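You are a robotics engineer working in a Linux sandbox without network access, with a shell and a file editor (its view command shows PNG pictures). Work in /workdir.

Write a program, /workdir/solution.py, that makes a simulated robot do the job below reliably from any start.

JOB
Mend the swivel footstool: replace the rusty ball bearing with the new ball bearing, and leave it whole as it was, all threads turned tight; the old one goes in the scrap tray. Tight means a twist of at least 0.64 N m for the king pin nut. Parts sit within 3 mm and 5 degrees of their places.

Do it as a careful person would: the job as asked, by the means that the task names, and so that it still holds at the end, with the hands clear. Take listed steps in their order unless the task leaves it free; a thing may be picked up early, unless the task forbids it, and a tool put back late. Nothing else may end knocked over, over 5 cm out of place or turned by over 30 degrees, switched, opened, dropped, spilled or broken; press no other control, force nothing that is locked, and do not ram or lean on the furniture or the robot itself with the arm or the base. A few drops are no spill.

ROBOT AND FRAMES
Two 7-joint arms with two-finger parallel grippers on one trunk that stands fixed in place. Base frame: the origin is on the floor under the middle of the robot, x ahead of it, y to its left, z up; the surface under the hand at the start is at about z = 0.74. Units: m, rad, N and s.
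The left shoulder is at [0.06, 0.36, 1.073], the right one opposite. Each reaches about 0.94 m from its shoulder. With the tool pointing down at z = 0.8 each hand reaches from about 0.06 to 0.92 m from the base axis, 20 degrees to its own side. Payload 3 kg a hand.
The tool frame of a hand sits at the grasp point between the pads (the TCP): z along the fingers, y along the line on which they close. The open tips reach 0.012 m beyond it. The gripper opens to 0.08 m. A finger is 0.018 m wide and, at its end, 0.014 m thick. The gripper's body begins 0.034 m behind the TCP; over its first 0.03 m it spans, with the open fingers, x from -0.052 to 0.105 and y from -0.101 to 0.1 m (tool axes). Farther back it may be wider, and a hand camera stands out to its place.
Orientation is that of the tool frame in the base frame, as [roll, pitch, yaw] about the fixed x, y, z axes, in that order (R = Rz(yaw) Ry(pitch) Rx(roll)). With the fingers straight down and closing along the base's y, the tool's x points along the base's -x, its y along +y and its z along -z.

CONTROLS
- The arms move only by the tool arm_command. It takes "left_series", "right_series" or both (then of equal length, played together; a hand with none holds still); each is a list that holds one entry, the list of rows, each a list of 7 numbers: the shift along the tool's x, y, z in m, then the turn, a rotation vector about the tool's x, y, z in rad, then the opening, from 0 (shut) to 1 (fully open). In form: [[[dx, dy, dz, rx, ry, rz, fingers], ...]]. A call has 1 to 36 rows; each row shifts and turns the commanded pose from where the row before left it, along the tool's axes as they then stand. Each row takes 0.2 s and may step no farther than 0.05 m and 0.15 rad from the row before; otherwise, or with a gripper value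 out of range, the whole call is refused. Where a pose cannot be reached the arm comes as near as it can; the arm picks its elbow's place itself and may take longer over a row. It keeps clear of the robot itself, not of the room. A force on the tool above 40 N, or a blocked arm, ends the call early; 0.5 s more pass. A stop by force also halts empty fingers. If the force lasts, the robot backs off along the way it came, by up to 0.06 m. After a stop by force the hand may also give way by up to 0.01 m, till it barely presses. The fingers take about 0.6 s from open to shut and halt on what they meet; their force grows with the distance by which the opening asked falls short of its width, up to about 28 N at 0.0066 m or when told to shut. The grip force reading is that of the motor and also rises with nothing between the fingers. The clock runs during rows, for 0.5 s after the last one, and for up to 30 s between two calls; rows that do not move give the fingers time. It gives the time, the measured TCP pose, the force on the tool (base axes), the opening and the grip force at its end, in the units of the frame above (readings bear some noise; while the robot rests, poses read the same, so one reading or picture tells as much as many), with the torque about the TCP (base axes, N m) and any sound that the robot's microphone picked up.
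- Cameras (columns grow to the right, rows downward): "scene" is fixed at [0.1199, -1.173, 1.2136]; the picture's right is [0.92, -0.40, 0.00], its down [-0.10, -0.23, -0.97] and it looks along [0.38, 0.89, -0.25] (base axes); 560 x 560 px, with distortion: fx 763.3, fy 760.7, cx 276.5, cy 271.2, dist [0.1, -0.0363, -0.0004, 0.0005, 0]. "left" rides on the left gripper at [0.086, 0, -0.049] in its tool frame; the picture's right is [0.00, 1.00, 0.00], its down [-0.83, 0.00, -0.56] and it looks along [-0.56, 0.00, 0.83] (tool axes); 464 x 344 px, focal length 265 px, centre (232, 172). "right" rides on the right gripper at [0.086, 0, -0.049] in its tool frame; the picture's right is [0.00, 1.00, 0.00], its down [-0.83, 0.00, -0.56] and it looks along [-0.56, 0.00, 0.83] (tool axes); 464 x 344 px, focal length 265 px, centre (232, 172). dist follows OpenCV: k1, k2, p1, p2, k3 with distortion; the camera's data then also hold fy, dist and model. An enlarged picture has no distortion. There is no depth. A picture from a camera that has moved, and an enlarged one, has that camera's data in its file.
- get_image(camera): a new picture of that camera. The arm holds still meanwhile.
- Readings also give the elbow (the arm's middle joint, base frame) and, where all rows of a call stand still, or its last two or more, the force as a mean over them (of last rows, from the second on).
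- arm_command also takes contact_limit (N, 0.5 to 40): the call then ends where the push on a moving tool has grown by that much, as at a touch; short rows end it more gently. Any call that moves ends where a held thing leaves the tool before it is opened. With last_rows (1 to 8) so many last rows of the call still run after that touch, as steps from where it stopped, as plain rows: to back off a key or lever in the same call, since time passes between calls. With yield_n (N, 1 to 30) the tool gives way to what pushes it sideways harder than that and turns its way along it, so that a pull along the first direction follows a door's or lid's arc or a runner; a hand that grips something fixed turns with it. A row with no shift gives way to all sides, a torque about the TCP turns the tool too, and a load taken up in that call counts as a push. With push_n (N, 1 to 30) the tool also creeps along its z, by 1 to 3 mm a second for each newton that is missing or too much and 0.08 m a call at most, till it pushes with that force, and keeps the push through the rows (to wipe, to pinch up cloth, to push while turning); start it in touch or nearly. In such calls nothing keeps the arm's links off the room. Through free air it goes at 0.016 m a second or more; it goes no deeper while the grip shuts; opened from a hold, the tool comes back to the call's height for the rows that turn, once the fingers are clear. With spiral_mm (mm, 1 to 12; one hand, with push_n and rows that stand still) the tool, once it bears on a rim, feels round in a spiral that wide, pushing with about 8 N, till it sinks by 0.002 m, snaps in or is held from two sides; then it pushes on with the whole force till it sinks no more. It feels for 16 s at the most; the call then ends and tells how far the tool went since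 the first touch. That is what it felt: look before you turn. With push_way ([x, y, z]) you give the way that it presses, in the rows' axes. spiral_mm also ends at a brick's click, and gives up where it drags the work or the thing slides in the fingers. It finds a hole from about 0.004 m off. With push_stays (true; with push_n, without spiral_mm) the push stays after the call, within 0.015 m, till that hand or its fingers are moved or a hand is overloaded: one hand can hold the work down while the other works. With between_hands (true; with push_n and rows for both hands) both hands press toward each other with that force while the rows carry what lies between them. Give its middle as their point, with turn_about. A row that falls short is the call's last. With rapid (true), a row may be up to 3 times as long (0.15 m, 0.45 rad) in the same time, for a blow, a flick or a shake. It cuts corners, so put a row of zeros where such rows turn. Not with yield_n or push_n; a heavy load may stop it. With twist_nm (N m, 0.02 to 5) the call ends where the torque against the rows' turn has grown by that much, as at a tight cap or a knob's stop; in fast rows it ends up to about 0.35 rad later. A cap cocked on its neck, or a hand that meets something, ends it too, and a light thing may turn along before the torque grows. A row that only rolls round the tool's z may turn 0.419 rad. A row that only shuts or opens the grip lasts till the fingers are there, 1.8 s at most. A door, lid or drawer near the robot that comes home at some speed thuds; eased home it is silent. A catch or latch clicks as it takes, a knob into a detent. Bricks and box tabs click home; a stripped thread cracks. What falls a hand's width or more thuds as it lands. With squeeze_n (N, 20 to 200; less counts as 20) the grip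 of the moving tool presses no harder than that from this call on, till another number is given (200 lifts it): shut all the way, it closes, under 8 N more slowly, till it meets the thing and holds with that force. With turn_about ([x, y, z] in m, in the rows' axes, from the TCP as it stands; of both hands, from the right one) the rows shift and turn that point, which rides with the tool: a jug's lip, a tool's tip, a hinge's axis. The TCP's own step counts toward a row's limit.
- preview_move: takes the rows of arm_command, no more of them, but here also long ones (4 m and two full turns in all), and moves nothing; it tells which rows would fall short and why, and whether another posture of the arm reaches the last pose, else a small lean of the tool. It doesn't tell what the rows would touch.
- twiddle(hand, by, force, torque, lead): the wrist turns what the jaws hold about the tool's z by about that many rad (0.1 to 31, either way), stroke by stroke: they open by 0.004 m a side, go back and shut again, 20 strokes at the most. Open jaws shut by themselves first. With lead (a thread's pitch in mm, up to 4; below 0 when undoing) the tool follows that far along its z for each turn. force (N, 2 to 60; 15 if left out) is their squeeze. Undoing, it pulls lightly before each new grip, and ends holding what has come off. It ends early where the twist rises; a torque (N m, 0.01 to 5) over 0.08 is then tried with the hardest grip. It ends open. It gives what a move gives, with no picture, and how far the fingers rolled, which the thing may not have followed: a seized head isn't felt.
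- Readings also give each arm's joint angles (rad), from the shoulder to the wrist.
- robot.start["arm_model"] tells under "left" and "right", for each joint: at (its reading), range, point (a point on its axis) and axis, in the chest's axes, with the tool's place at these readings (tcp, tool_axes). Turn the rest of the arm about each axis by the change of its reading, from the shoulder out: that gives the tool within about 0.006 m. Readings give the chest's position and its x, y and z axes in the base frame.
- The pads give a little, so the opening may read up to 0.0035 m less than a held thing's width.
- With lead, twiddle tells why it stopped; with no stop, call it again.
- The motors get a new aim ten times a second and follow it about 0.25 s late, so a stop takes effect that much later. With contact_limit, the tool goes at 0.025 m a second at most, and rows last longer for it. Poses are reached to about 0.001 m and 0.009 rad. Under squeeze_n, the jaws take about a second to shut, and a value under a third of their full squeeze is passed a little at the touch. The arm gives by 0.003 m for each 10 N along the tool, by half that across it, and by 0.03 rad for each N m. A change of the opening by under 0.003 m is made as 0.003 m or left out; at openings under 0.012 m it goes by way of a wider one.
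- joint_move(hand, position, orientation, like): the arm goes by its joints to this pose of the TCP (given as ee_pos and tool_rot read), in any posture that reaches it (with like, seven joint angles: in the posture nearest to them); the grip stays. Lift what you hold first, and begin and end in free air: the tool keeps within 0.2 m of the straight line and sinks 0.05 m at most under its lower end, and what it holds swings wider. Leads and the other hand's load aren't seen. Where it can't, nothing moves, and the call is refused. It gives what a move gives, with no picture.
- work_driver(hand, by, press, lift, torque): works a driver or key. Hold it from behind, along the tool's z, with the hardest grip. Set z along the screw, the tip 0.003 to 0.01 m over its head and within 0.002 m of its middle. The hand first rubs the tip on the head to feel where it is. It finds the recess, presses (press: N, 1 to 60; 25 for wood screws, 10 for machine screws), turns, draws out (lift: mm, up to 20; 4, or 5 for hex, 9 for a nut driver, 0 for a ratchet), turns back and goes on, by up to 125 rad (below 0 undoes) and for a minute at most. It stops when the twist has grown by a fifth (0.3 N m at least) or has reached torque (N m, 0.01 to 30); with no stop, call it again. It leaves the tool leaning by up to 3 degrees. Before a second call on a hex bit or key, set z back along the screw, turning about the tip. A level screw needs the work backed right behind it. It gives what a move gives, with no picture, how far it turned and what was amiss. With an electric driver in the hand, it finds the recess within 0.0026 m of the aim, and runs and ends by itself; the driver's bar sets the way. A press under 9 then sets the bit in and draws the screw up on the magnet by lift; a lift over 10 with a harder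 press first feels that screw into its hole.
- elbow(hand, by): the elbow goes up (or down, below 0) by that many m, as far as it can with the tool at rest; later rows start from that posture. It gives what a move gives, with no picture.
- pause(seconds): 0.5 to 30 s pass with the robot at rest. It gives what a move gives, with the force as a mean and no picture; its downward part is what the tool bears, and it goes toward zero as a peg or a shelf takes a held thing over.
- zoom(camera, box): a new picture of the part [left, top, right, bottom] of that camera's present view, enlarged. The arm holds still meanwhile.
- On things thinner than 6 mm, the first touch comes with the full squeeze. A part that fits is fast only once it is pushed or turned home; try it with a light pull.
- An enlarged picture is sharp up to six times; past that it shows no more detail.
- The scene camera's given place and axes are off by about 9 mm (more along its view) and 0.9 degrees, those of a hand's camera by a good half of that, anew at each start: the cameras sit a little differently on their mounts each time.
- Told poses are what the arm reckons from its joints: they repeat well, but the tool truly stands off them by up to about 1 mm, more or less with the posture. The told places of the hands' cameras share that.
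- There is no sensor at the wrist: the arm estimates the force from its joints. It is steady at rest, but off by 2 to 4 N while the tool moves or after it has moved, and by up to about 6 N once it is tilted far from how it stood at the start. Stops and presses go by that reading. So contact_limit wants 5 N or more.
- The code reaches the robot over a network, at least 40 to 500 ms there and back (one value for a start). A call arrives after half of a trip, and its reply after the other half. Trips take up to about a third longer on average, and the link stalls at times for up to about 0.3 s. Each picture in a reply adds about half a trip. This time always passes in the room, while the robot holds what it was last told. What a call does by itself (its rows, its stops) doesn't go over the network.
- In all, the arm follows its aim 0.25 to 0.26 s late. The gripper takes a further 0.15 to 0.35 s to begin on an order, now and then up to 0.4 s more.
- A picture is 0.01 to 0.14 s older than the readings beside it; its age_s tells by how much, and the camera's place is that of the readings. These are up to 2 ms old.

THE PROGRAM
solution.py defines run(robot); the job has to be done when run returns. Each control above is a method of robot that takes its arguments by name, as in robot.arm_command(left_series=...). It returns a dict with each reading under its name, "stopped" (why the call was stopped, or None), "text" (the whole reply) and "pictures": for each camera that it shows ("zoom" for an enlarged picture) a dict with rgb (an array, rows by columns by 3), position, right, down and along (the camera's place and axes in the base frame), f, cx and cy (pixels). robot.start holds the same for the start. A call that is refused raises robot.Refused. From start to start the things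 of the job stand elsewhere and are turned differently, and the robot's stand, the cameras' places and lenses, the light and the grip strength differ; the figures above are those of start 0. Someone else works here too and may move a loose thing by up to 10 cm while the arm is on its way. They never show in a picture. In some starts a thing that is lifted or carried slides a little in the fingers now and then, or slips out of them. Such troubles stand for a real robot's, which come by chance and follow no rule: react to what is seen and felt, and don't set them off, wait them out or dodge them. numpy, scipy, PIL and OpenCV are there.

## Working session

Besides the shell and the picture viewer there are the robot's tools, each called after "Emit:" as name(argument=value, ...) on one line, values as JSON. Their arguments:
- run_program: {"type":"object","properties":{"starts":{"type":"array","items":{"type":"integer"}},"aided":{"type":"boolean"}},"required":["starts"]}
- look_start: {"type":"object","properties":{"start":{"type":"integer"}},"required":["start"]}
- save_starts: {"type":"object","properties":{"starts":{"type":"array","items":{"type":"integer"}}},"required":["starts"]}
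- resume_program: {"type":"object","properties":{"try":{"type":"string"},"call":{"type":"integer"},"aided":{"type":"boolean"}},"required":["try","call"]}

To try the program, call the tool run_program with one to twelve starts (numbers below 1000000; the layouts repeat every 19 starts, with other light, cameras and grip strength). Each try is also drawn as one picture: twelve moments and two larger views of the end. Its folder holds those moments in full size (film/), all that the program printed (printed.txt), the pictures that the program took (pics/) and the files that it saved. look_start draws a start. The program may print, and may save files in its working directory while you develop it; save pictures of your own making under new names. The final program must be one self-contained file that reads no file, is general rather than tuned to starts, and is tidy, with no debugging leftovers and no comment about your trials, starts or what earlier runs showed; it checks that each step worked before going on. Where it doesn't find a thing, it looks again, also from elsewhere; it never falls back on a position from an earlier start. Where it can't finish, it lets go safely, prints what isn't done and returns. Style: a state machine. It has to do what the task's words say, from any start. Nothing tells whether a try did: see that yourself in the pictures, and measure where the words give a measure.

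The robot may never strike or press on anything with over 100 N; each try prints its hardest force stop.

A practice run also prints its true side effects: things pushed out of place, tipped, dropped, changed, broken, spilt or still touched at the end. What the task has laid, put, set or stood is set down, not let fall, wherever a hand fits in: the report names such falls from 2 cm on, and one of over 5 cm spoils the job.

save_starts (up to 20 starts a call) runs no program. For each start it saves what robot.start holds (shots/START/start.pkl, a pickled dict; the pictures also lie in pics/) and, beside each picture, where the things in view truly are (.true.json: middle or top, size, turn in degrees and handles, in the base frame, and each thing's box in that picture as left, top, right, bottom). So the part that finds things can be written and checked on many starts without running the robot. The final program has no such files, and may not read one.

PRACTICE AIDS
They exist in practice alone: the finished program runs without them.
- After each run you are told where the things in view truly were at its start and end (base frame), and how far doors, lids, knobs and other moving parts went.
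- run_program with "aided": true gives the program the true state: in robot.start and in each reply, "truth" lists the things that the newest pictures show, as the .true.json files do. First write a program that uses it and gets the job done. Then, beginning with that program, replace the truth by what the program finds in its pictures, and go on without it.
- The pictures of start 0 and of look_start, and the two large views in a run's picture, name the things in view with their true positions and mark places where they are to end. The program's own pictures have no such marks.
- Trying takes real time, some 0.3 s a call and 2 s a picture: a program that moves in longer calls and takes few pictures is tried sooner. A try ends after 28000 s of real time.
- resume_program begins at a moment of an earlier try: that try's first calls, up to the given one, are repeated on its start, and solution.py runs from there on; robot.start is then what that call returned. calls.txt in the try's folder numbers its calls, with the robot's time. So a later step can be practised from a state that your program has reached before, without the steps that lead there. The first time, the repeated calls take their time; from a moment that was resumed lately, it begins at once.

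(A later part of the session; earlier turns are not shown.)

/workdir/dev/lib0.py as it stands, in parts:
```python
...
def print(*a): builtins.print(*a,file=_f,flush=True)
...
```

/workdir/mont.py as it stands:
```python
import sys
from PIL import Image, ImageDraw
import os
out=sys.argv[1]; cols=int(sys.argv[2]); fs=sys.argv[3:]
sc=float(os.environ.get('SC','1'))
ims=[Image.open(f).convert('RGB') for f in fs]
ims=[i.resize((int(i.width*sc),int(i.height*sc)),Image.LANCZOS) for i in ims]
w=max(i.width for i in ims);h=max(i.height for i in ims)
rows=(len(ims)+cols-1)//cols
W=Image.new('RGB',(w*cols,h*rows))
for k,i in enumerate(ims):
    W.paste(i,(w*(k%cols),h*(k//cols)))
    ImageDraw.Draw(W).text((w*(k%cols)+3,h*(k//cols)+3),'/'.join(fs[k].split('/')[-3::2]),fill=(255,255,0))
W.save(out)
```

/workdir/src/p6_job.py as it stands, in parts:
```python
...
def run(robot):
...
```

View /workdir/runs/032_start20/film.png

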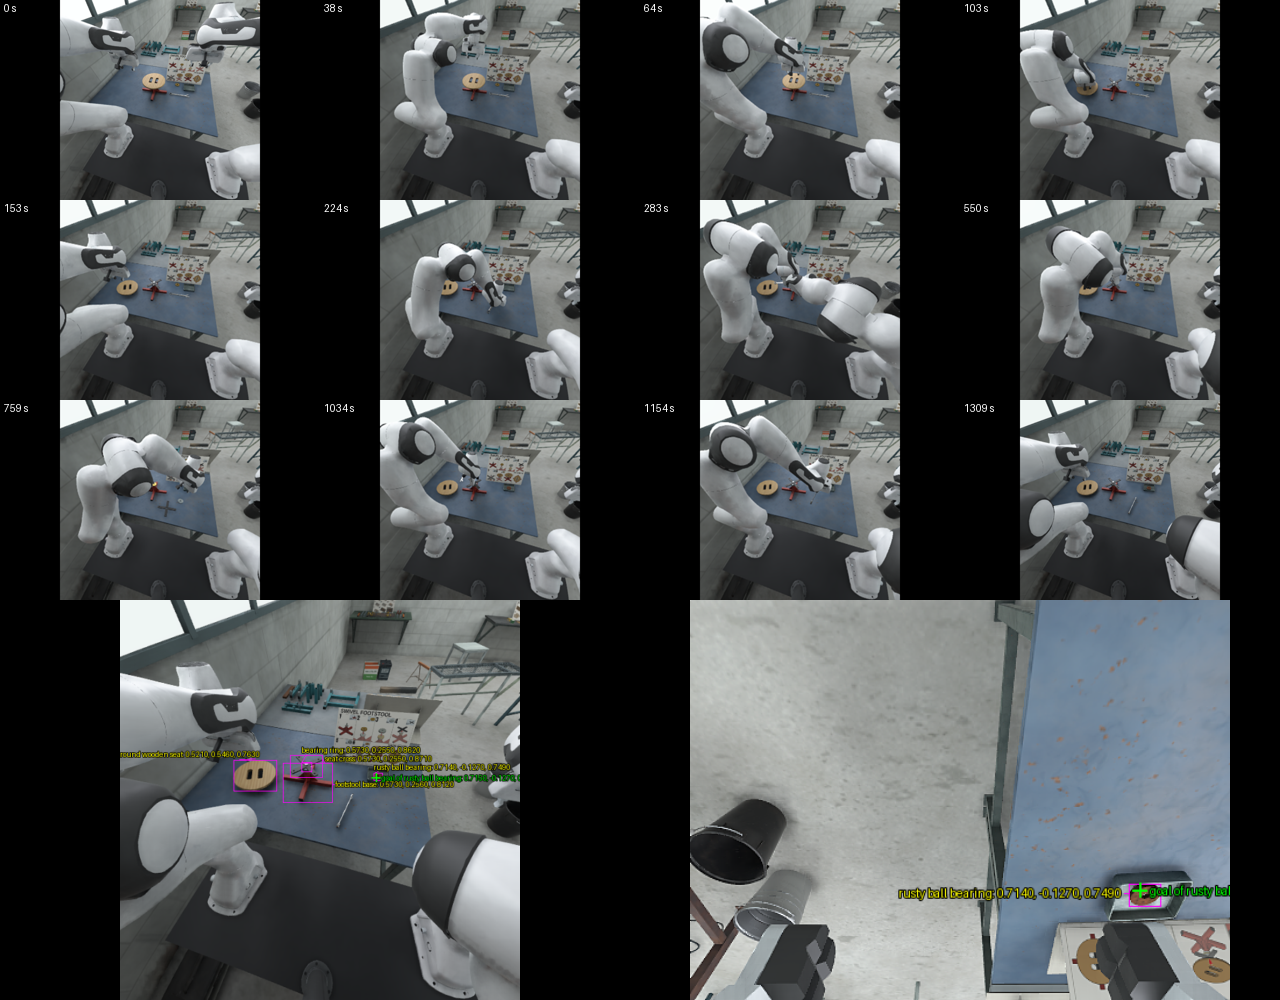

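```bash
cd /workdir && ls runs/032_start20/pics | tail -220 | head -30; sed -n 505,525p runs/032_start20/calls.txt; cat src/p1_shapes.py
```

```text
409_zoom.json
409_zoom.png
410_zoom.json
410_zoom.png
420_zoom.json
420_zoom.png
423_zoom.json
423_zoom.png
436_left.json
436_left.png
437_zoom.json
437_zoom.png
445_zoom.json
445_zoom.png
448_zoom.json
448_zoom.png
460_zoom.json
460_zoom.png
461_zoom.json
461_zoom.png
475_zoom.json
475_zoom.png
489_zoom.json
489_zoom.png
490_zoom.json
490_zoom.png
504_zoom.json
504_zoom.png
505_zoom.json
505_zoom.png
505 1130.5 s zoom
506 1130.9 s zoom
507 1133.5 s arm_command
508 1135.0 s arm_command
509 1136.6 s arm_command
510 1139.0 s arm_command
511 1140.7 s arm_command
512 1144.3 s arm_command
513 1145.4 s arm_command
514 1146.6 s arm_command
515 1153.8 s arm_command
516 1155.9 s arm_command
517 1161.3 s arm_command
518 1162.5 s arm_command
519 1162.7 s get_image
520 1164.0 s zoom
521 1164.5 s zoom
522 1165.0 s zoom
523 1165.5 s zoom
524 1167.2 s arm_command
525 1168.4 s arm_command
# ---------------------------------------------------------------- shapes

Outline = namedtuple("Outline", "points tangents walls slack")
FINGER_SECTIONS = ([(-0.001, -0.013), (0.015, -0.013), (0.017, 0.012), (-0.001, 0.012)],
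                   [(-0.001, 0.012), (0.017, 0.008), (0.045, 0.035), (0.0, 0.035)])


def line(start, end, count, z=0.0):
    start, end = np.array([*start, z]), np.array([*end, z])
    points = start + np.linspace(0.08, 0.92, count)[:, None] * (end - start)
    return points, np.tile((end - start) / np.linalg.norm(end - start), (count, 1)), np.zeros((count, 3))


def arc(radius, count, centre=(0, 0), degrees=(0, 360), z=0.0):
    angles = np.radians(np.interp(np.arange(count) + 0.5, [0, count], degrees))
    cos, sin, zero = np.cos(angles), np.sin(angles), np.zeros(count)
    points = np.stack([centre[0] + radius * cos, centre[1] + radius * sin, zero + z], 1)
    return points, np.stack([-sin, cos, zero], 1), np.zeros((count, 3))


def lower_edge(curve, depth):
    """The foot of the wall under a curve that runs anticlockwise round a thing."""
    points, tangents, _ = curve
    return points - [0, 0, depth], tangents, np.cross(tangents, [0, 0, 1])


def moved(curves, matrix):
    turn = matrix[:3, :3].T
    return [(transform(matrix, points), tangents @ turn, walls @ turn) for points, tangents, walls in curves]


def repeated(curves, times):
    return [curve for k in range(times) for curve in moved(curves, pose(yaw=2 * pi * k / times))]


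def outline(curves, slack=0.3):
    """Joins curves drawn in millimetres; slack is how far the true edges may stray from them."""
    points, tangents, walls = (np.vstack(column) for column in zip(*curves))
    return Outline(points / 1000, tangents, walls, slack / 1000)


def slot(y):
    return [line((-33, y - 14), (27.7, y - 14), 14), line((-33, y + 14), (27.7, y + 14), 14),
            line((-40, y - 7), (-40, y + 7), 5),
            arc(7, 3, (-33, y + 7), (90, 180)), arc(7, 3, (-33, y - 7), (180, 270)),
            arc(12.3, 5, (27.7, y + 1.7), (0, 90)), arc(12.3, 5, (27.7, y - 1.7), (270, 360))]


SLOTS = outline(slot(29) + slot(-29))
SEAT = outline(slot(29) + slot(-29) + [arc(115, 110, z=-2)], slack=2.0)
NUT_FLAT = line((8.63, -5), (8.63, 5), 8)
NUT = outline(repeated([NUT_FLAT, lower_edge(NUT_FLAT, 8.15)], 6) + [arc(5.33, 24)], slack=0.2)
PIN = outline([arc(4, 28), lower_edge(arc(5, 28), 2.2), lower_edge(arc(5, 28), 8)], slack=0.2)
FEET = outline(repeated([line((70, -13), (140, -13), 10), line((140, -13), (140, 13), 4),
                         line((140, 13), (70, 13), 10)], 4), slack=1.5)
JAW_TURN = radians(16)
JAW_CURVES = moved([line((-5, 8.9), (13.7, 8.9), 14), line((-5, -8.9), (13.7, -8.9), 14),
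                    line((-9.3, 1.5), (-5, 8.9), 5), line((-9.3, -1.5), (-5, -8.9), 5),
                    arc(19.3, 14, (-1.85, 0), (50, 125)), arc(19.3, 14, (-1.85, 0), (205, 310))], pose(yaw=JAW_TURN))
JAW = outline(JAW_CURVES, slack=0.4)
SHANK = [line((x0, side * w0 - 2.3), (x1, side * w1 - 2.3), count, z=-2) for side in (-1, 1)
         for x0, w0, x1, w1, count in ((-165, 7.6, -100, 8.2, 16), (-100, 8.2, -45, 9.2, 14), (-45, 9.2, -22, 11.8, 5))]
SPANNER = outline(JAW_CURVES + SHANK + [arc(14, 22, (-185, -2.3), z=4), arc(9.8, 16, (-185, -2.3), z=4)], slack=1.0)
TRAY_SIDES = [line((-60, -50), (60, -50), 16), line((60, -50), (60, 50), 14)]
TRAY = outline(repeated(TRAY_SIDES + [lower_edge(side, 25) for side in TRAY_SIDES]
                        + [line((-57, -47), (57, -47), 16), line((57, -47), (57, 47), 14)], 2), slack=1.0)


def disc(radius, bore, thickness):
    rim = arc(radius, 56)
    return outline([rim, lower_edge(rim, thickness), arc(bore, 28)])


BEARING = disc(25, 6.5, 7.5)
RING = disc(28, 6.5, 9)
CROSS_EDGES = [line((12, -12), (90, -12), 16), line((90, -12), (90, 12), 5), line((90, 12), (12, 12), 16)]
CROSS = outline(repeated(CROSS_EDGES + [lower_edge(edge, 8) for edge in CROSS_EDGES] + [arc(4.5, 12, (75, 0))], 4)
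                + [arc(6.6, 16)], slack=0.4)


def carried(shape, matrix):
    """An outline as it lies in another frame."""
    return Outline(*moved([shape[:3]], matrix)[0], shape.slack)


def surroundings(shape, place, margin):
    """Points that frame an outline, with a margin all round."""
    points = transform(place, shape.points)
    return np.vstack([points + [dx, dy, 0] for dx in (-margin, margin) for dy in (-margin, margin)])


class Thing:
    """A thing of the job: its shape, how it is held, and where it is thought to be.

    height:    of its top face over the table it lies on
    cell:      the grid on which its outline is matched from close by
    period:    the turn after which it looks the same, 0 if it is round
    footprint: discs (x, radius) that cover it and the open fingers round it
    grips:     poses of the hand in its frame; width is what the fingers then span
    standoff:  how far over a grip the hand must be to see all of it
    seated:    the height of its top face over the king pin's top, on the stool
    """

    def __init__(self, name, shape, height, cell, period, footprint, grips=(), width=0.0, standoff=0.06,
                 seated=None, detail=None):
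        self.name, self.shape, self.height, self.cell, self.period = name, shape, height, cell, period
        self.footprint, self.grips, self.width, self.standoff = footprint, grips, width, standoff
        self.seated, self.detail = seated, detail or shape
        self.place = self.last_seen = self.home = None
        self.on_stool = False

    def turns(self, cell, span=None):
        """Turns close enough together for matching on this grid, over the span or all round."""
        if not self.period:
            return [0.0]
        points, tangents = self.shape.points - self.shape.points.mean(0), self.shape.tangents
        step = 1.6 * cell / np.abs((points * tangents).sum(1)).max()
        if span is None:
            return list(np.arange(0, self.period, step))
        count = math.ceil(span / step)
        return list(np.arange(-count, count + 1) * step)

    def alike(self, place):
        """The poses in which the thing lies just as it does in this one."""
        step = {0: pi / 12, pi / 3: pi / 3}.get(self.period, 2 * pi)
        return [place @ pose(yaw=k * step) for k in range(round(2 * pi / step))]
```

```bash
cd /workdir && cat src/p2_vision.py src/p4_table.py; cat dev/dbg.py
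```

```text
# ---------------------------------------------------------------- vision

def camera_pose(picture):
    axes = np.stack([picture["right"], picture["down"], picture["along"]], 1)
    left, _, right = np.linalg.svd(axes)
    matrix = np.eye(4)
    matrix[:3, :3] = left @ right
    matrix[:3, 3] = picture["position"]
    return matrix


class Camera:
    """A hand camera: its told place on the hand and the correction found for it."""

    def __init__(self, picture, hand):
        self.on_hand = inverse(hand) @ camera_pose(picture)
        self.mount = self.expected_mount = np.zeros(6)
        self.mount_spread = np.array([0.004] * 3 + [0.008] * 3)
        self.calibrated = False
        self.focal = picture["f"]
        self.centre = np.array([picture["cx"], picture["cy"]])
        self.size = np.array(picture["rgb"].shape[1::-1])

    def zoom_box(self, hand, points):
        """The part of the view that shows these points, or None for all of it."""
        local = transform(inverse(hand @ self.on_hand @ from_twist(self.mount)), points)
        pixels = self.centre + self.focal * local[:, :2] / np.maximum(local[:, 2:], 0.01)
        low, high = np.clip([pixels.min(0), pixels.max(0)], 0, self.size)
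        share = max(((high - low) / self.size).max(), 1 / 6)
        if share > 0.85:
            return None
        extent = np.ceil(self.size * share)
        corner = np.clip(np.round((low + high - extent) / 2), 0, self.size - extent)
        return [int(value) for value in (*corner, *(corner + extent))]


class View:
    """One picture of a hand camera."""

    def __init__(self, picture, camera, opening):
        self.image = np.asarray(picture["rgb"], np.float32)
        self.camera = camera
        self.told = camera_pose(picture)
        self.hand = self.told @ inverse(camera.on_hand)
        self.focal = picture["f"]
        self.centre = np.array([picture["cx"], picture["cy"]])
        self.open_sight = np.ones(self.image.shape[:2], np.uint8)
        self.open_sight[[0, -1]] = self.open_sight[:, [0, -1]] = 0
        for side in (-1, 1):
            for section in FINGER_SECTIONS:
                corners = [(x, side * (opening / 2 + y), z) for y, z in section for x in (-0.011, 0.011)]
                pixels = self.project(transform(self.hand, corners))
                cv2.fillConvexPoly(self.open_sight, cv2.convexHull(pixels.astype(np.int32)), 0)

    def pose(self, mount=None):
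        return self.told @ from_twist(self.camera.mount if mount is None else mount)

    def project(self, points, mount=None):
        local = transform(inverse(self.pose(mount)), points)
        return self.centre + self.focal * local[..., :2] / np.maximum(local[..., 2:], 1e-3)

    def pixel_size(self, point):
        return np.linalg.norm(point - self.pose()[:3, 3], axis=-1) / self.focal

    def in_sight(self, pixels):
        height, width = self.open_sight.shape
        column = np.clip(pixels[..., 0], 0, width - 1).astype(int)
        row = np.clip(pixels[..., 1], 0, height - 1).astype(int)
        return self.open_sight[row, column] > 0

    def sample(self, pixels, image=None):
        """The colours at an array of pixels of any shape."""
        flat = np.clip(pixels.reshape(len(pixels), -1, 2) - 0.5, -5, 5000).astype(np.float32)
        colours = cv2.remap(self.image if image is None else image, flat[..., 0], flat[..., 1],
                            cv2.INTER_LINEAR, borderMode=cv2.BORDER_REPLICATE)
        return colours.reshape(*pixels.shape[:-1], 3)

    def smoothed(self, point, cell):
        return cv2.GaussianBlur(self.image, (0, 0), max(0.5, 0.45 * cell / self.pixel_size(point)))

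    def facing(self, outline, place):
        """The points and tangents of an outline that are not hidden by its own walls."""
        eye = transform(inverse(place), self.pose()[:3, 3])
        rays = eye - outline.points
        shown = (rays * outline.walls).sum(1) >= 0.1 * np.linalg.norm(rays, axis=1) * outline.walls.any(1)
        return outline.points[shown], outline.tangents[shown]


def edge_field(image):
    """Edge direction (as a doubled angle) weighted by a strength that saturates at 1."""
    image = cv2.GaussianBlur(image, (0, 0), 0.7)
    gx = cv2.Sobel(image, cv2.CV_32F, 1, 0, scale=1 / 8)
    gy = cv2.Sobel(image, cv2.CV_32F, 0, 1, scale=1 / 8)
    xx, yy, xy = (cv2.transform(product, np.full((1, 3), 1 / 3)) for product in (gx * gx, gy * gy, gx * gy))
    strength = np.sqrt(xx + yy) + 1e-3
    return np.dstack([xx - yy, 2 * xy]) / (strength * (strength + 4.0))[..., None]


def match(view, outline, guesses, reach, cell):
    """Slides the outline round each guess, in its own plane; gives (score, pose), best first."""
    image = view.smoothed(guesses[0][:3, 3], cell)
    steps = int(reach / cell)
    found = []
    for guess in guesses:
        points, tangents = view.facing(outline, guess)
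        eye = transform(inverse(guess), view.pose()[:3, 3])
        if eye[2] - max(0.0, points[:, 2].max()) < 0.012:
            continue
        flat = eye[:2] + (points[:, :2] - eye[:2]) * eye[2] / (eye[2] - points[:, 2:])
        cells = np.round(flat / cell).astype(int)
        low, high = cells.min(0) - 2, cells.max(0) + 3
        template = np.zeros((*(high - low)[::-1], 2), np.float32)
        doubled = 2 * np.arctan2(tangents[:, 1], tangents[:, 0])
        np.add.at(template, tuple((cells - low).T[::-1]), -np.stack([np.cos(doubled), np.sin(doubled)], 1))
        x, y = np.meshgrid(*(np.arange(a - steps, b + steps) * cell for a, b in zip(low, high)))
        pixels = view.project(transform(guess, np.dstack([x, y, 0 * x])))
        field = edge_field(view.sample(pixels, image)) * view.in_sight(pixels)[..., None]
        scores = cv2.matchTemplate(field, template, cv2.TM_CCORR) / len(points)
        for _ in range(1 if steps < 30 else 3):
            _, score, _, (column, row) = cv2.minMaxLoc(scores)
            found.append((score, guess @ pose((column - steps) * cell, (row - steps) * cell)))
            cv2.circle(scores, (column, row), 8, -1.0, -1)
    return sorted(found, key=lambda item: -item[0])


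Edges = namedtuple("Edges", "view points pixels normals noise quality")


def find_edges(view, outline, place, reach):
    """The edge nearest to each point of the outline, sought across it as far as reach."""
    points, tangents = view.facing(outline, place)
    pixels = view.project(transform(place, points))
    seen = view.in_sight(pixels)
    points, tangents, pixels = points[seen], tangents[seen], pixels[seen]
    if len(points) < 8:
        return Edges(view, points, pixels, pixels, np.ones(len(points)), 0.0)
    along = view.project(transform(place, points + 1e-4 * tangents)) - pixels
    along /= np.linalg.norm(along, axis=1, keepdims=True)
    normals = along[:, ::-1] * [1, -1]
    size = view.pixel_size(transform(place, points))
    reach = max(2.0, reach / np.median(size))
    offsets = np.arange(-reach - 3, reach + 3.01, 0.5)
    strip = view.sample(pixels[:, None, None] + offsets[:, None, None] * normals[:, None, None]
                        + np.array([-2.0, 0.0, 2.0])[:, None] * along[:, None, None])
    slope = np.linalg.norm(gaussian_filter1d(strip.mean(2), 1.6, axis=1, order=1), axis=2) * 2 / math.sqrt(3)
    peaks = (slope >= np.roll(slope, 1, 1)) & (slope >= np.roll(slope, -1, 1)) & (np.abs(offsets) <= reach)
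    worth = peaks * slope / (slope + 10.0) * np.exp(-0.5 * (offsets / (0.7 * reach)) ** 2)
    index, best = np.arange(len(points)), np.clip(worth.argmax(1), 1, len(offsets) - 2)
    before, peak, after = (slope[index, best + step] for step in (-1, 0, 1))
    shift = offsets[best] + 0.25 * (before - after) / np.minimum(before - 2 * peak + after, -1e-6)
    sideways = np.linalg.norm(strip[index, best, 2] - strip[index, best, 0], axis=1) / 4 / math.sqrt(3)
    good = peaks[index, best] & (peak > 1.5) & (sideways < 0.5 * peak)
    close = np.abs(shift) < np.maximum(0.8, outline.slack / size)
    quality = (good * close * np.minimum(peak / 4, 1)).sum() / max(len(points), 0.5 * len(seen))
    return Edges(view, points[good], (pixels + shift[:, None] * normals)[good], normals[good],
                 np.hypot(0.3, 0.3 * outline.slack / size[good]), quality)


def solve(edge_sets, place, expected, spread, softness=1.0, camera=None):
    """The pose that lays the outline on its edges; with a camera, also that camera's mount."""
    state = to_twist(inverse(expected) @ place)
    prior, spread = np.zeros(6), np.asarray(spread, float)
    if camera:
        state, prior = np.r_[state, camera.mount], np.r_[prior, camera.expected_mount]
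        spread = np.r_[spread, camera.mount_spread]

    def misfit(values):
        trial, mount = expected @ from_twist(values[:6]), values[6:] if camera else None
        return np.concatenate([
            ((e.view.project(transform(trial, e.points), mount) - e.pixels) * e.normals).sum(1) / e.noise
            for e in edge_sets])

    for _ in range(4):
        errors = misfit(state)
        slopes = np.stack([(misfit(state + step) - errors) / 1e-6 for step in np.eye(len(state)) * 1e-6], 1)
        weighted = slopes.T * 0.25 / (1 + (errors / (1.5 * softness)) ** 2)
        state = state - np.linalg.solve(weighted @ slopes + np.diag(spread ** -2.0),
                                        weighted @ errors + (state - prior) * spread ** -2.0)
    if camera:
        camera.mount = state[6:]
    return expected @ from_twist(state[:6])


Sighting = namedtuple("Sighting", "place quality edges")


def refine(view, outline, place, cell, spread):
    """Fits the outline closely, from a pose that is right to about a cell."""
    expected = place
    for reach, softness in ((2.5, 4.0), (1.5, 2.0), (1.0, 1.0), (0.6, 1.0)):
        place = solve([find_edges(view, outline, place, reach * cell)], place, expected, spread, softness)
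    edges = find_edges(view, outline, place, 0.6 * cell)
    return Sighting(place, edges.quality, edges)


def locate(view, outline, guesses, reach, cell, spread, tries=4):
    """The best close fit of the outline round the guesses."""
    fits = [refine(view, outline, place, cell, spread)
            for _, place in match(view, outline, guesses, reach, cell)[:tries]]
    return max(fits, key=lambda fit: fit.quality, default=Sighting(guesses[0], 0.0, None))


# ---------------------------------------------------------------- the table

TABLE = 0.74


def tint(colours):
    """Colour without brightness: log red and log blue over green."""
    logs = np.log(np.asarray(colours, np.float32) + 8.0)
    return logs[..., ::2] - logs[..., 1:2]


class TableMap:
    """Where the table has been seen to be bare, and where only low things lie on it."""

    CELL = 0.005

    def __init__(self):
        x, y = np.meshgrid(np.arange(0.1, 1.2, self.CELL), np.arange(-0.7, 0.9, self.CELL), indexing="ij")
        self.points = np.dstack([x, y, np.full_like(x, TABLE)])
        self.bare, self.low = np.zeros((2, *x.shape), bool)

    def add(self, view):
        """Marks the large even patch that has the colour most common in this view."""
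        pixels = view.project(self.points)
        seen = view.in_sight(pixels)
        colours = cv2.medianBlur(view.sample(pixels, cv2.medianBlur(view.image, 5)), 3)
        tints = tint(colours)
        counts, reds, blues = np.histogram2d(*tints[seen].T, bins=40, range=[[-1, 1], [-1, 1]])
        counts = cv2.GaussianBlur(counts, (0, 0), 1.0) * (blues[None, :-1] > reds[:-1, None] + 0.08)
        red, blue = np.unravel_index(counts.argmax(), counts.shape)
        alike = np.linalg.norm(tints - [reds[red] + 0.025, blues[blue] + 0.025], axis=2) < 0.19
        logs = np.log(colours + 8.0)
        contrast = cv2.morphologyEx(logs, cv2.MORPH_GRADIENT, np.ones((3, 3))).max(2)
        _, patches = cv2.connectedComponents((seen & alike & (contrast < 0.12)).astype(np.uint8), connectivity=4)
        sizes = np.bincount(patches[patches > 0], minlength=2)
        patch = (patches == sizes.argmax()) & (patches > 0)
        self.bare |= cv2.morphologyEx(patch.astype(np.uint8), cv2.MORPH_CLOSE, np.ones((5, 5))) > 0

    def within(self, centre, radius):
        return np.linalg.norm(self.points[..., :2] - centre[:2], axis=2) < radius

    def under(self, thing, margin=0.0):
        return np.any([self.within(transform(thing.place, (x, 0, 0)), radius + margin)
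                       for x, radius in thing.footprint], axis=0)

    def clearance(self, free):
        """A function that gives the distance from points to the nearest cell that is not free."""
        distances = cv2.distanceTransform(free.astype(np.uint8), cv2.DIST_L2, 5) * self.CELL

        def at(points):
            cells = np.round((np.asarray(points)[..., :2] - self.points[0, 0, :2]) / self.CELL).astype(int)
            cells = np.clip(cells, 0, np.array(free.shape) - 1)
            return distances[cells[..., 0], cells[..., 1]]
        return at


np.set_printoptions(precision=2, suppress=True, linewidth=200)
import pickle as _pk, time as _tm
class _D:
    def __init__(s): s.reply={}; s.n=0; s.truth=[]; s.f=open('log.txt','w'); s.meta=[]; s.t0=_tm.time()
    def picture(s,reply,arm):
        s.n+=1; s.truth=reply.get('truth',[])
        p=[v for v in reply['pictures'].values()][0]
        s.meta.append(dict(n=s.n,side=arm.side,width=arm.width,mount=arm.camera.mount.copy(),on_hand=arm.camera.on_hand,position=np.array(p['position']),f=p['f'],truth=s.truth))
        _pk.dump(s.meta,open('meta.pkl','wb'))
    def true(s,name):
        return ' '.join('TRUE(%s %s° tilt %s)'%(' '.join('%.0f'%(1000*c) for c in t['centre']),t['yaw'],t['tilt']) for t in s.truth if t['name']==_NAMES.get(name) and 'centre' in t)
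_NAMES={'seat':'round wooden seat','nut':'king pin nut','cross':'seat cross','ring':'bearing ring','rusty bearing':'rusty ball bearing','new bearing':'new ball bearing','spanner':'spanner','tray':'scrap tray','base':'footstool base','king pin':'footstool base'}
DBG=_D()
def log(*a): print('%6.1f p%d'%(DBG.reply.get('time',0),DBG.n),*a,file=DBG.f,flush=True)
def fmt(T): return 'None' if T is None else '(%.1f %.1f %.1f|%.1f° t%.1f)'%(*(T[:3,3]*1000),math.degrees(yaw_of(T)),math.degrees(tilt_of(T)))
import faulthandler as _fh, traceback as _tb, resource as _rs
_fh.enable(DBG.f)
RESUME=None; STOP_AT=None; CALL0=0
_STATIC={'name','shape','height','cell','period','footprint','grips','width','standoff','seated','detail','robot','team','lookouts','things','arms','sweep','roll_sense'}
class _Proxy:
    def __init__(s,r): s._r=r; s.n=CALL0; s.start=r.start; s.Refused=r.Refused
    def __getattr__(s,k):
        f=getattr(s._r,k)
        def g(**kw):
            s.n+=1
            return f(**kw)
        return g
def _objs(job): return {**{'T'+t.name:t for t in job.things+[job.base]},**{'A'+a.side:a for a in job.arms},**{'C'+a.side:a.camera for a in job.arms},'table':job.table,'job':job}
def _state(job,state,stop=True):
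    DBG.state=state
    log('STATE',state.__name__,'call',job.robot.n,'real %.0f'%(_tm.time()-DBG.t0),'rss %d'%(_rs.getrusage(0).ru_maxrss/1000))
    objs=_objs(job); it=job.interrupted; job.interrupted=it and it.__name__; ids={id(o):k for k,o in objs.items()}
    class P(_pk.Pickler):
        def persistent_id(s,o): return ids.get(id(o))
    data={k:{a:v for a,v in o.__dict__.items() if (a not in _STATIC or (a=='width' and k[0]=='A')) and not (k=='table' and a=='points')} for k,o in objs.items()}
    with open('state_%d.pkl'%job.robot.n,'wb') as f: P(f).dump((state.__name__,data))
    job.interrupted=it
    if stop and state.__name__==STOP_AT: raise _Done()
class _Done(Exception): pass
def _resume(job,state):
    if not RESUME: return state
    objs=_objs(job)
    class U(_pk.Unpickler):
        def persistent_load(s,k): return objs[k]
    name,data=U(open(RESUME,'rb')).load()
    for k,d in data.items(): objs[k].__dict__.update(d)
    job.interrupted=job.interrupted and getattr(job,job.interrupted)
    for a in job.arms: a.read(DBG.now)
    return getattr(job,name)
_run=run
def run(robot):
    robot=_Proxy(robot); DBG.now=robot.start
    if RESUME: robot.start=_pk.load(open(RESUME.rsplit('/',1)[0]+'/start.pkl','rb'))
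    _pk.dump({k:v for k,v in robot.start.items()},open('start.pkl','wb'))
    try: _run(robot)
    except _Done: pass
    except BaseException:
        log(_tb.format_exc()); raise
    log('END real %.0f'%(_tm.time()-DBG.t0))
def _checkpoint(job): _state(job,DBG.state,False)
```

```bash
cd /workdir && W=620 python3 mont.py /tmp/a.png 2 runs/032_start20/pics/519_left.png runs/032_start20/pics/522_zoom.png runs/032_start20/pics/526_left.png runs/032_start20/pics/527_zoom.png; ls runs/032_start20/pics | grep -E '^5[1-4]' | grep png | tr '\n' ' '
```

```text
514_zoom.png 516_zoom.png 519_zoom.png 530_zoom.png 531_zoom.png 533_zoom.png 538_zoom.png 539_zoom.png Traceback (most recent call last):
  File "/workdir/mont.py", line 6, in <module>
    ims=[Image.open(f).convert('RGB') for f in fs]
         ~~~~~~~~~~^^^
    fp = builtins.open(filename, "rb")
FileNotFoundError: [Errno 2] No such file or directory: 'runs/032_start20/pics/519_left.png'
```

View /tmp/a.png

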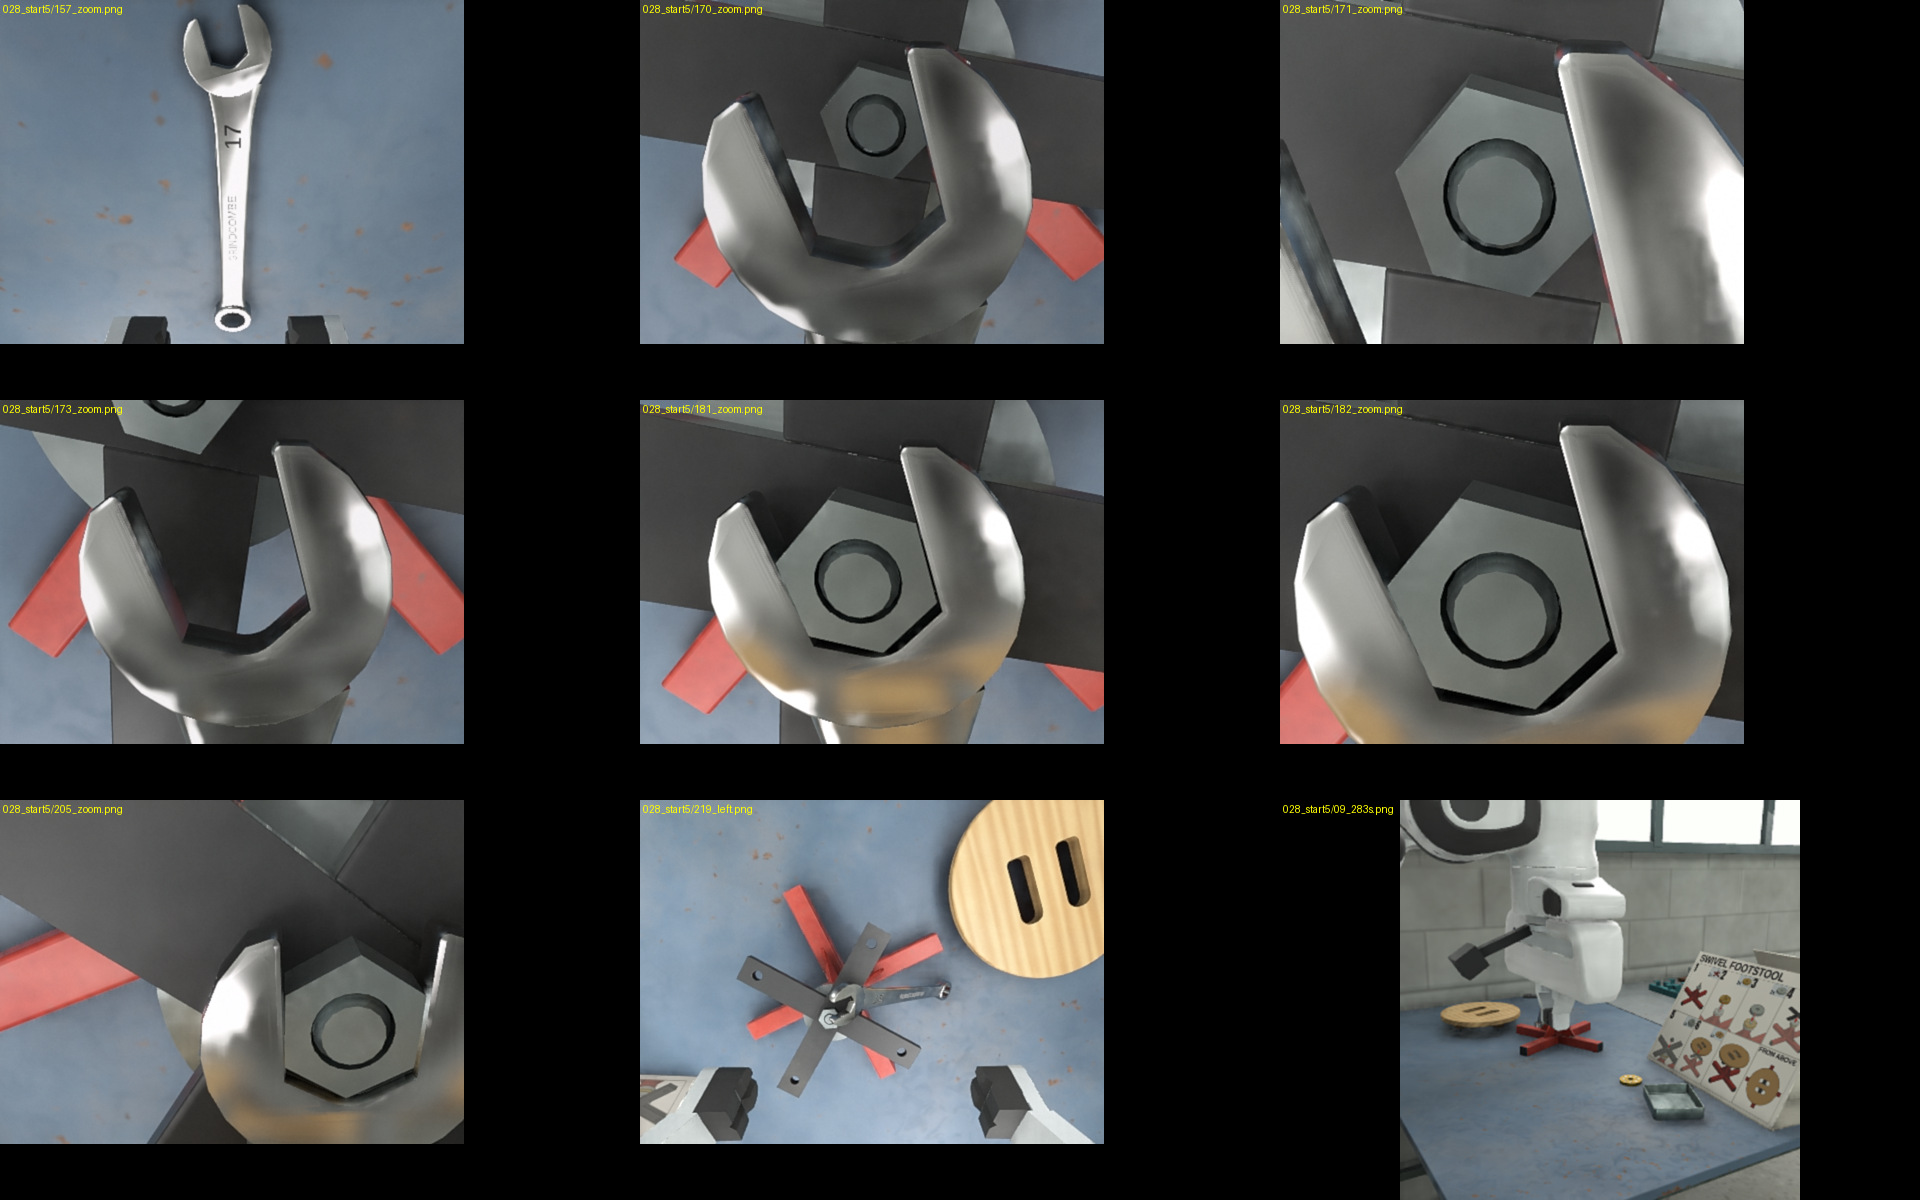

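```bash
cd /workdir && ls runs/032_start20/pics | grep png | tr '\n' ' '; cat mont.py
```

```text
000_left.png 000_right.png 000_scene.png 005_right.png 007_right.png 012_right.png 014_right.png 015_right.png 017_zoom.png 018_right.png 019_zoom.png 020_right.png 021_zoom.png 029_left.png 031_left.png 036_left.png 038_left.png 040_left.png 041_zoom.png 044_zoom.png 047_zoom.png 049_zoom.png 052_zoom.png 054_zoom.png 057_zoom.png 059_zoom.png 064_left.png 079_zoom.png 086_left.png 091_zoom.png 093_zoom.png 099_zoom.png 102_zoom.png 104_zoom.png 106_zoom.png 109_zoom.png 111_zoom.png 113_zoom.png 117_zoom.png 123_zoom.png 125_zoom.png 128_zoom.png 130_zoom.png 132_zoom.png 135_zoom.png 137_zoom.png 147_zoom.png 154_right.png 160_zoom.png 171_zoom.png 172_zoom.png 174_zoom.png 181_zoom.png 182_zoom.png 202_zoom.png 203_zoom.png 215_zoom.png 224_zoom.png 228_zoom.png 240_zoom.png 241_zoom.png 254_zoom.png 255_zoom.png 266_zoom.png 268_zoom.png 279_zoom.png 287_zoom.png 291_zoom.png 300_left.png 306_zoom.png 309_zoom.png 318_zoom.png 324_zoom.png 328_zoom.png 339_zoom.png 345_zoom.png 351_zoom.png 362_zoom.png 364_zoom.png 370_zoom.png 376_zoom.png 384_zoom.png 385_zoom.png 395_zoom.png 400_zoom.png 409_zoom.png 410_zoom.png 420_zoom.png 423_zoom.png 436_left.png 437_zoom.png 445_zoom.png 448_zoom.png 460_zoom.png 461_zoom.png 475_zoom.png 489_zoom.png 490_zoom.png 504_zoom.png 505_zoom.png 514_zoom.png 516_zoom.png 519_zoom.png 530_zoom.png 531_zoom.png 533_zoom.png 538_zoom.png 539_zoom.png 555_zoom.png 556_zoom.png 570_left.png 571_zoom.png 572_zoom.png 573_zoom.png 574_zoom.png 577_left.png 578_zoom.png 579_zoom.png 580_zoom.png 581_zoom.png 584_left.png 585_zoom.png 586_zoom.png 587_zoom.png 588_zoom.png 592_right.png 593_zoom.png 594_zoom.png 595_zoom.png 596_zoom.png 602_left.png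 603_zoom.png 604_zoom.png 605_zoom.png 606_zoom.png 612_right.png 613_zoom.png 614_zoom.png 615_zoom.png 616_zoom.png 620_right.png 621_zoom.png 622_zoom.png 623_zoom.png 624_zoom.png 630_left.png 631_zoom.png 632_zoom.png 633_zoom.png 634_zoom.png 636_left.png 637_zoom.png 638_zoom.png 639_zoom.png 640_zoom.png 645_right.png 646_zoom.png 647_zoom.png 648_zoom.png 649_zoom.png 652_right.png 653_zoom.png 654_zoom.png 655_zoom.png 656_zoom.png 662_left.png 663_zoom.png 664_zoom.png 665_zoom.png 666_zoom.png 668_left.png 669_zoom.png 670_zoom.png 671_zoom.png 672_zoom.png 676_right.png 677_zoom.png 679_zoom.png 680_zoom.png 681_zoom.png 683_right.png 684_zoom.png 685_zoom.png 686_zoom.png 687_zoom.png 693_left.png 694_zoom.png 695_zoom.png 696_zoom.png 697_zoom.png 699_left.png 700_zoom.png 701_zoom.png 702_zoom.png 703_zoom.png import sys
from PIL import Image, ImageDraw
import os
out=sys.argv[1]; cols=int(sys.argv[2]); fs=sys.argv[3:]
sc=float(os.environ.get('SC','1'))
ims=[Image.open(f).convert('RGB') for f in fs]
ims=[i.resize((int(i.width*sc),int(i.height*sc)),Image.LANCZOS) for i in ims]
w=max(i.width for i in ims);h=max(i.height for i in ims)
rows=(len(ims)+cols-1)//cols
W=Image.new('RGB',(w*cols,h*rows))
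for k,i in enumerate(ims):
    W.paste(i,(w*(k%cols),h*(k//cols)))
    ImageDraw.Draw(W).text((w*(k%cols)+3,h*(k//cols)+3),'/'.join(fs[k].split('/')[-3::2]),fill=(255,255,0))
W.save(out)
```

```bash
cd /workdir && cat > pic.py <<'E'
import sys,glob,subprocess,os
d=glob.glob('runs/'+sys.argv[1]+'*')[0]
fs=sorted([f for f in glob.glob(d+'/pics/*.png') if '/000_' not in f],key=lambda f:int(os.path.basename(f).split('_')[0]))
cols=int(sys.argv[2]); sel=[]
for a in sys.argv[3:]:
    if '-' in a: x,y=map(int,a.split('-')); sel+=list(range(x,y+1))
    else: sel.append(int(a))
print(len(fs),[(n,os.path.basename(fs[n-1])) for n in sel])
subprocess.run(['python3','mont.py','/tmp/a.png',str(cols)]+[fs[n-1] for n in sel])
E
python3 pic.py 032_start20 3 108 111 113 115 123 124
```

```text
192 [(108, '570_left.png'), (111, '573_zoom.png'), (113, '577_left.png'), (115, '579_zoom.png'), (123, '592_right.png'), (124, '593_zoom.png')]
```

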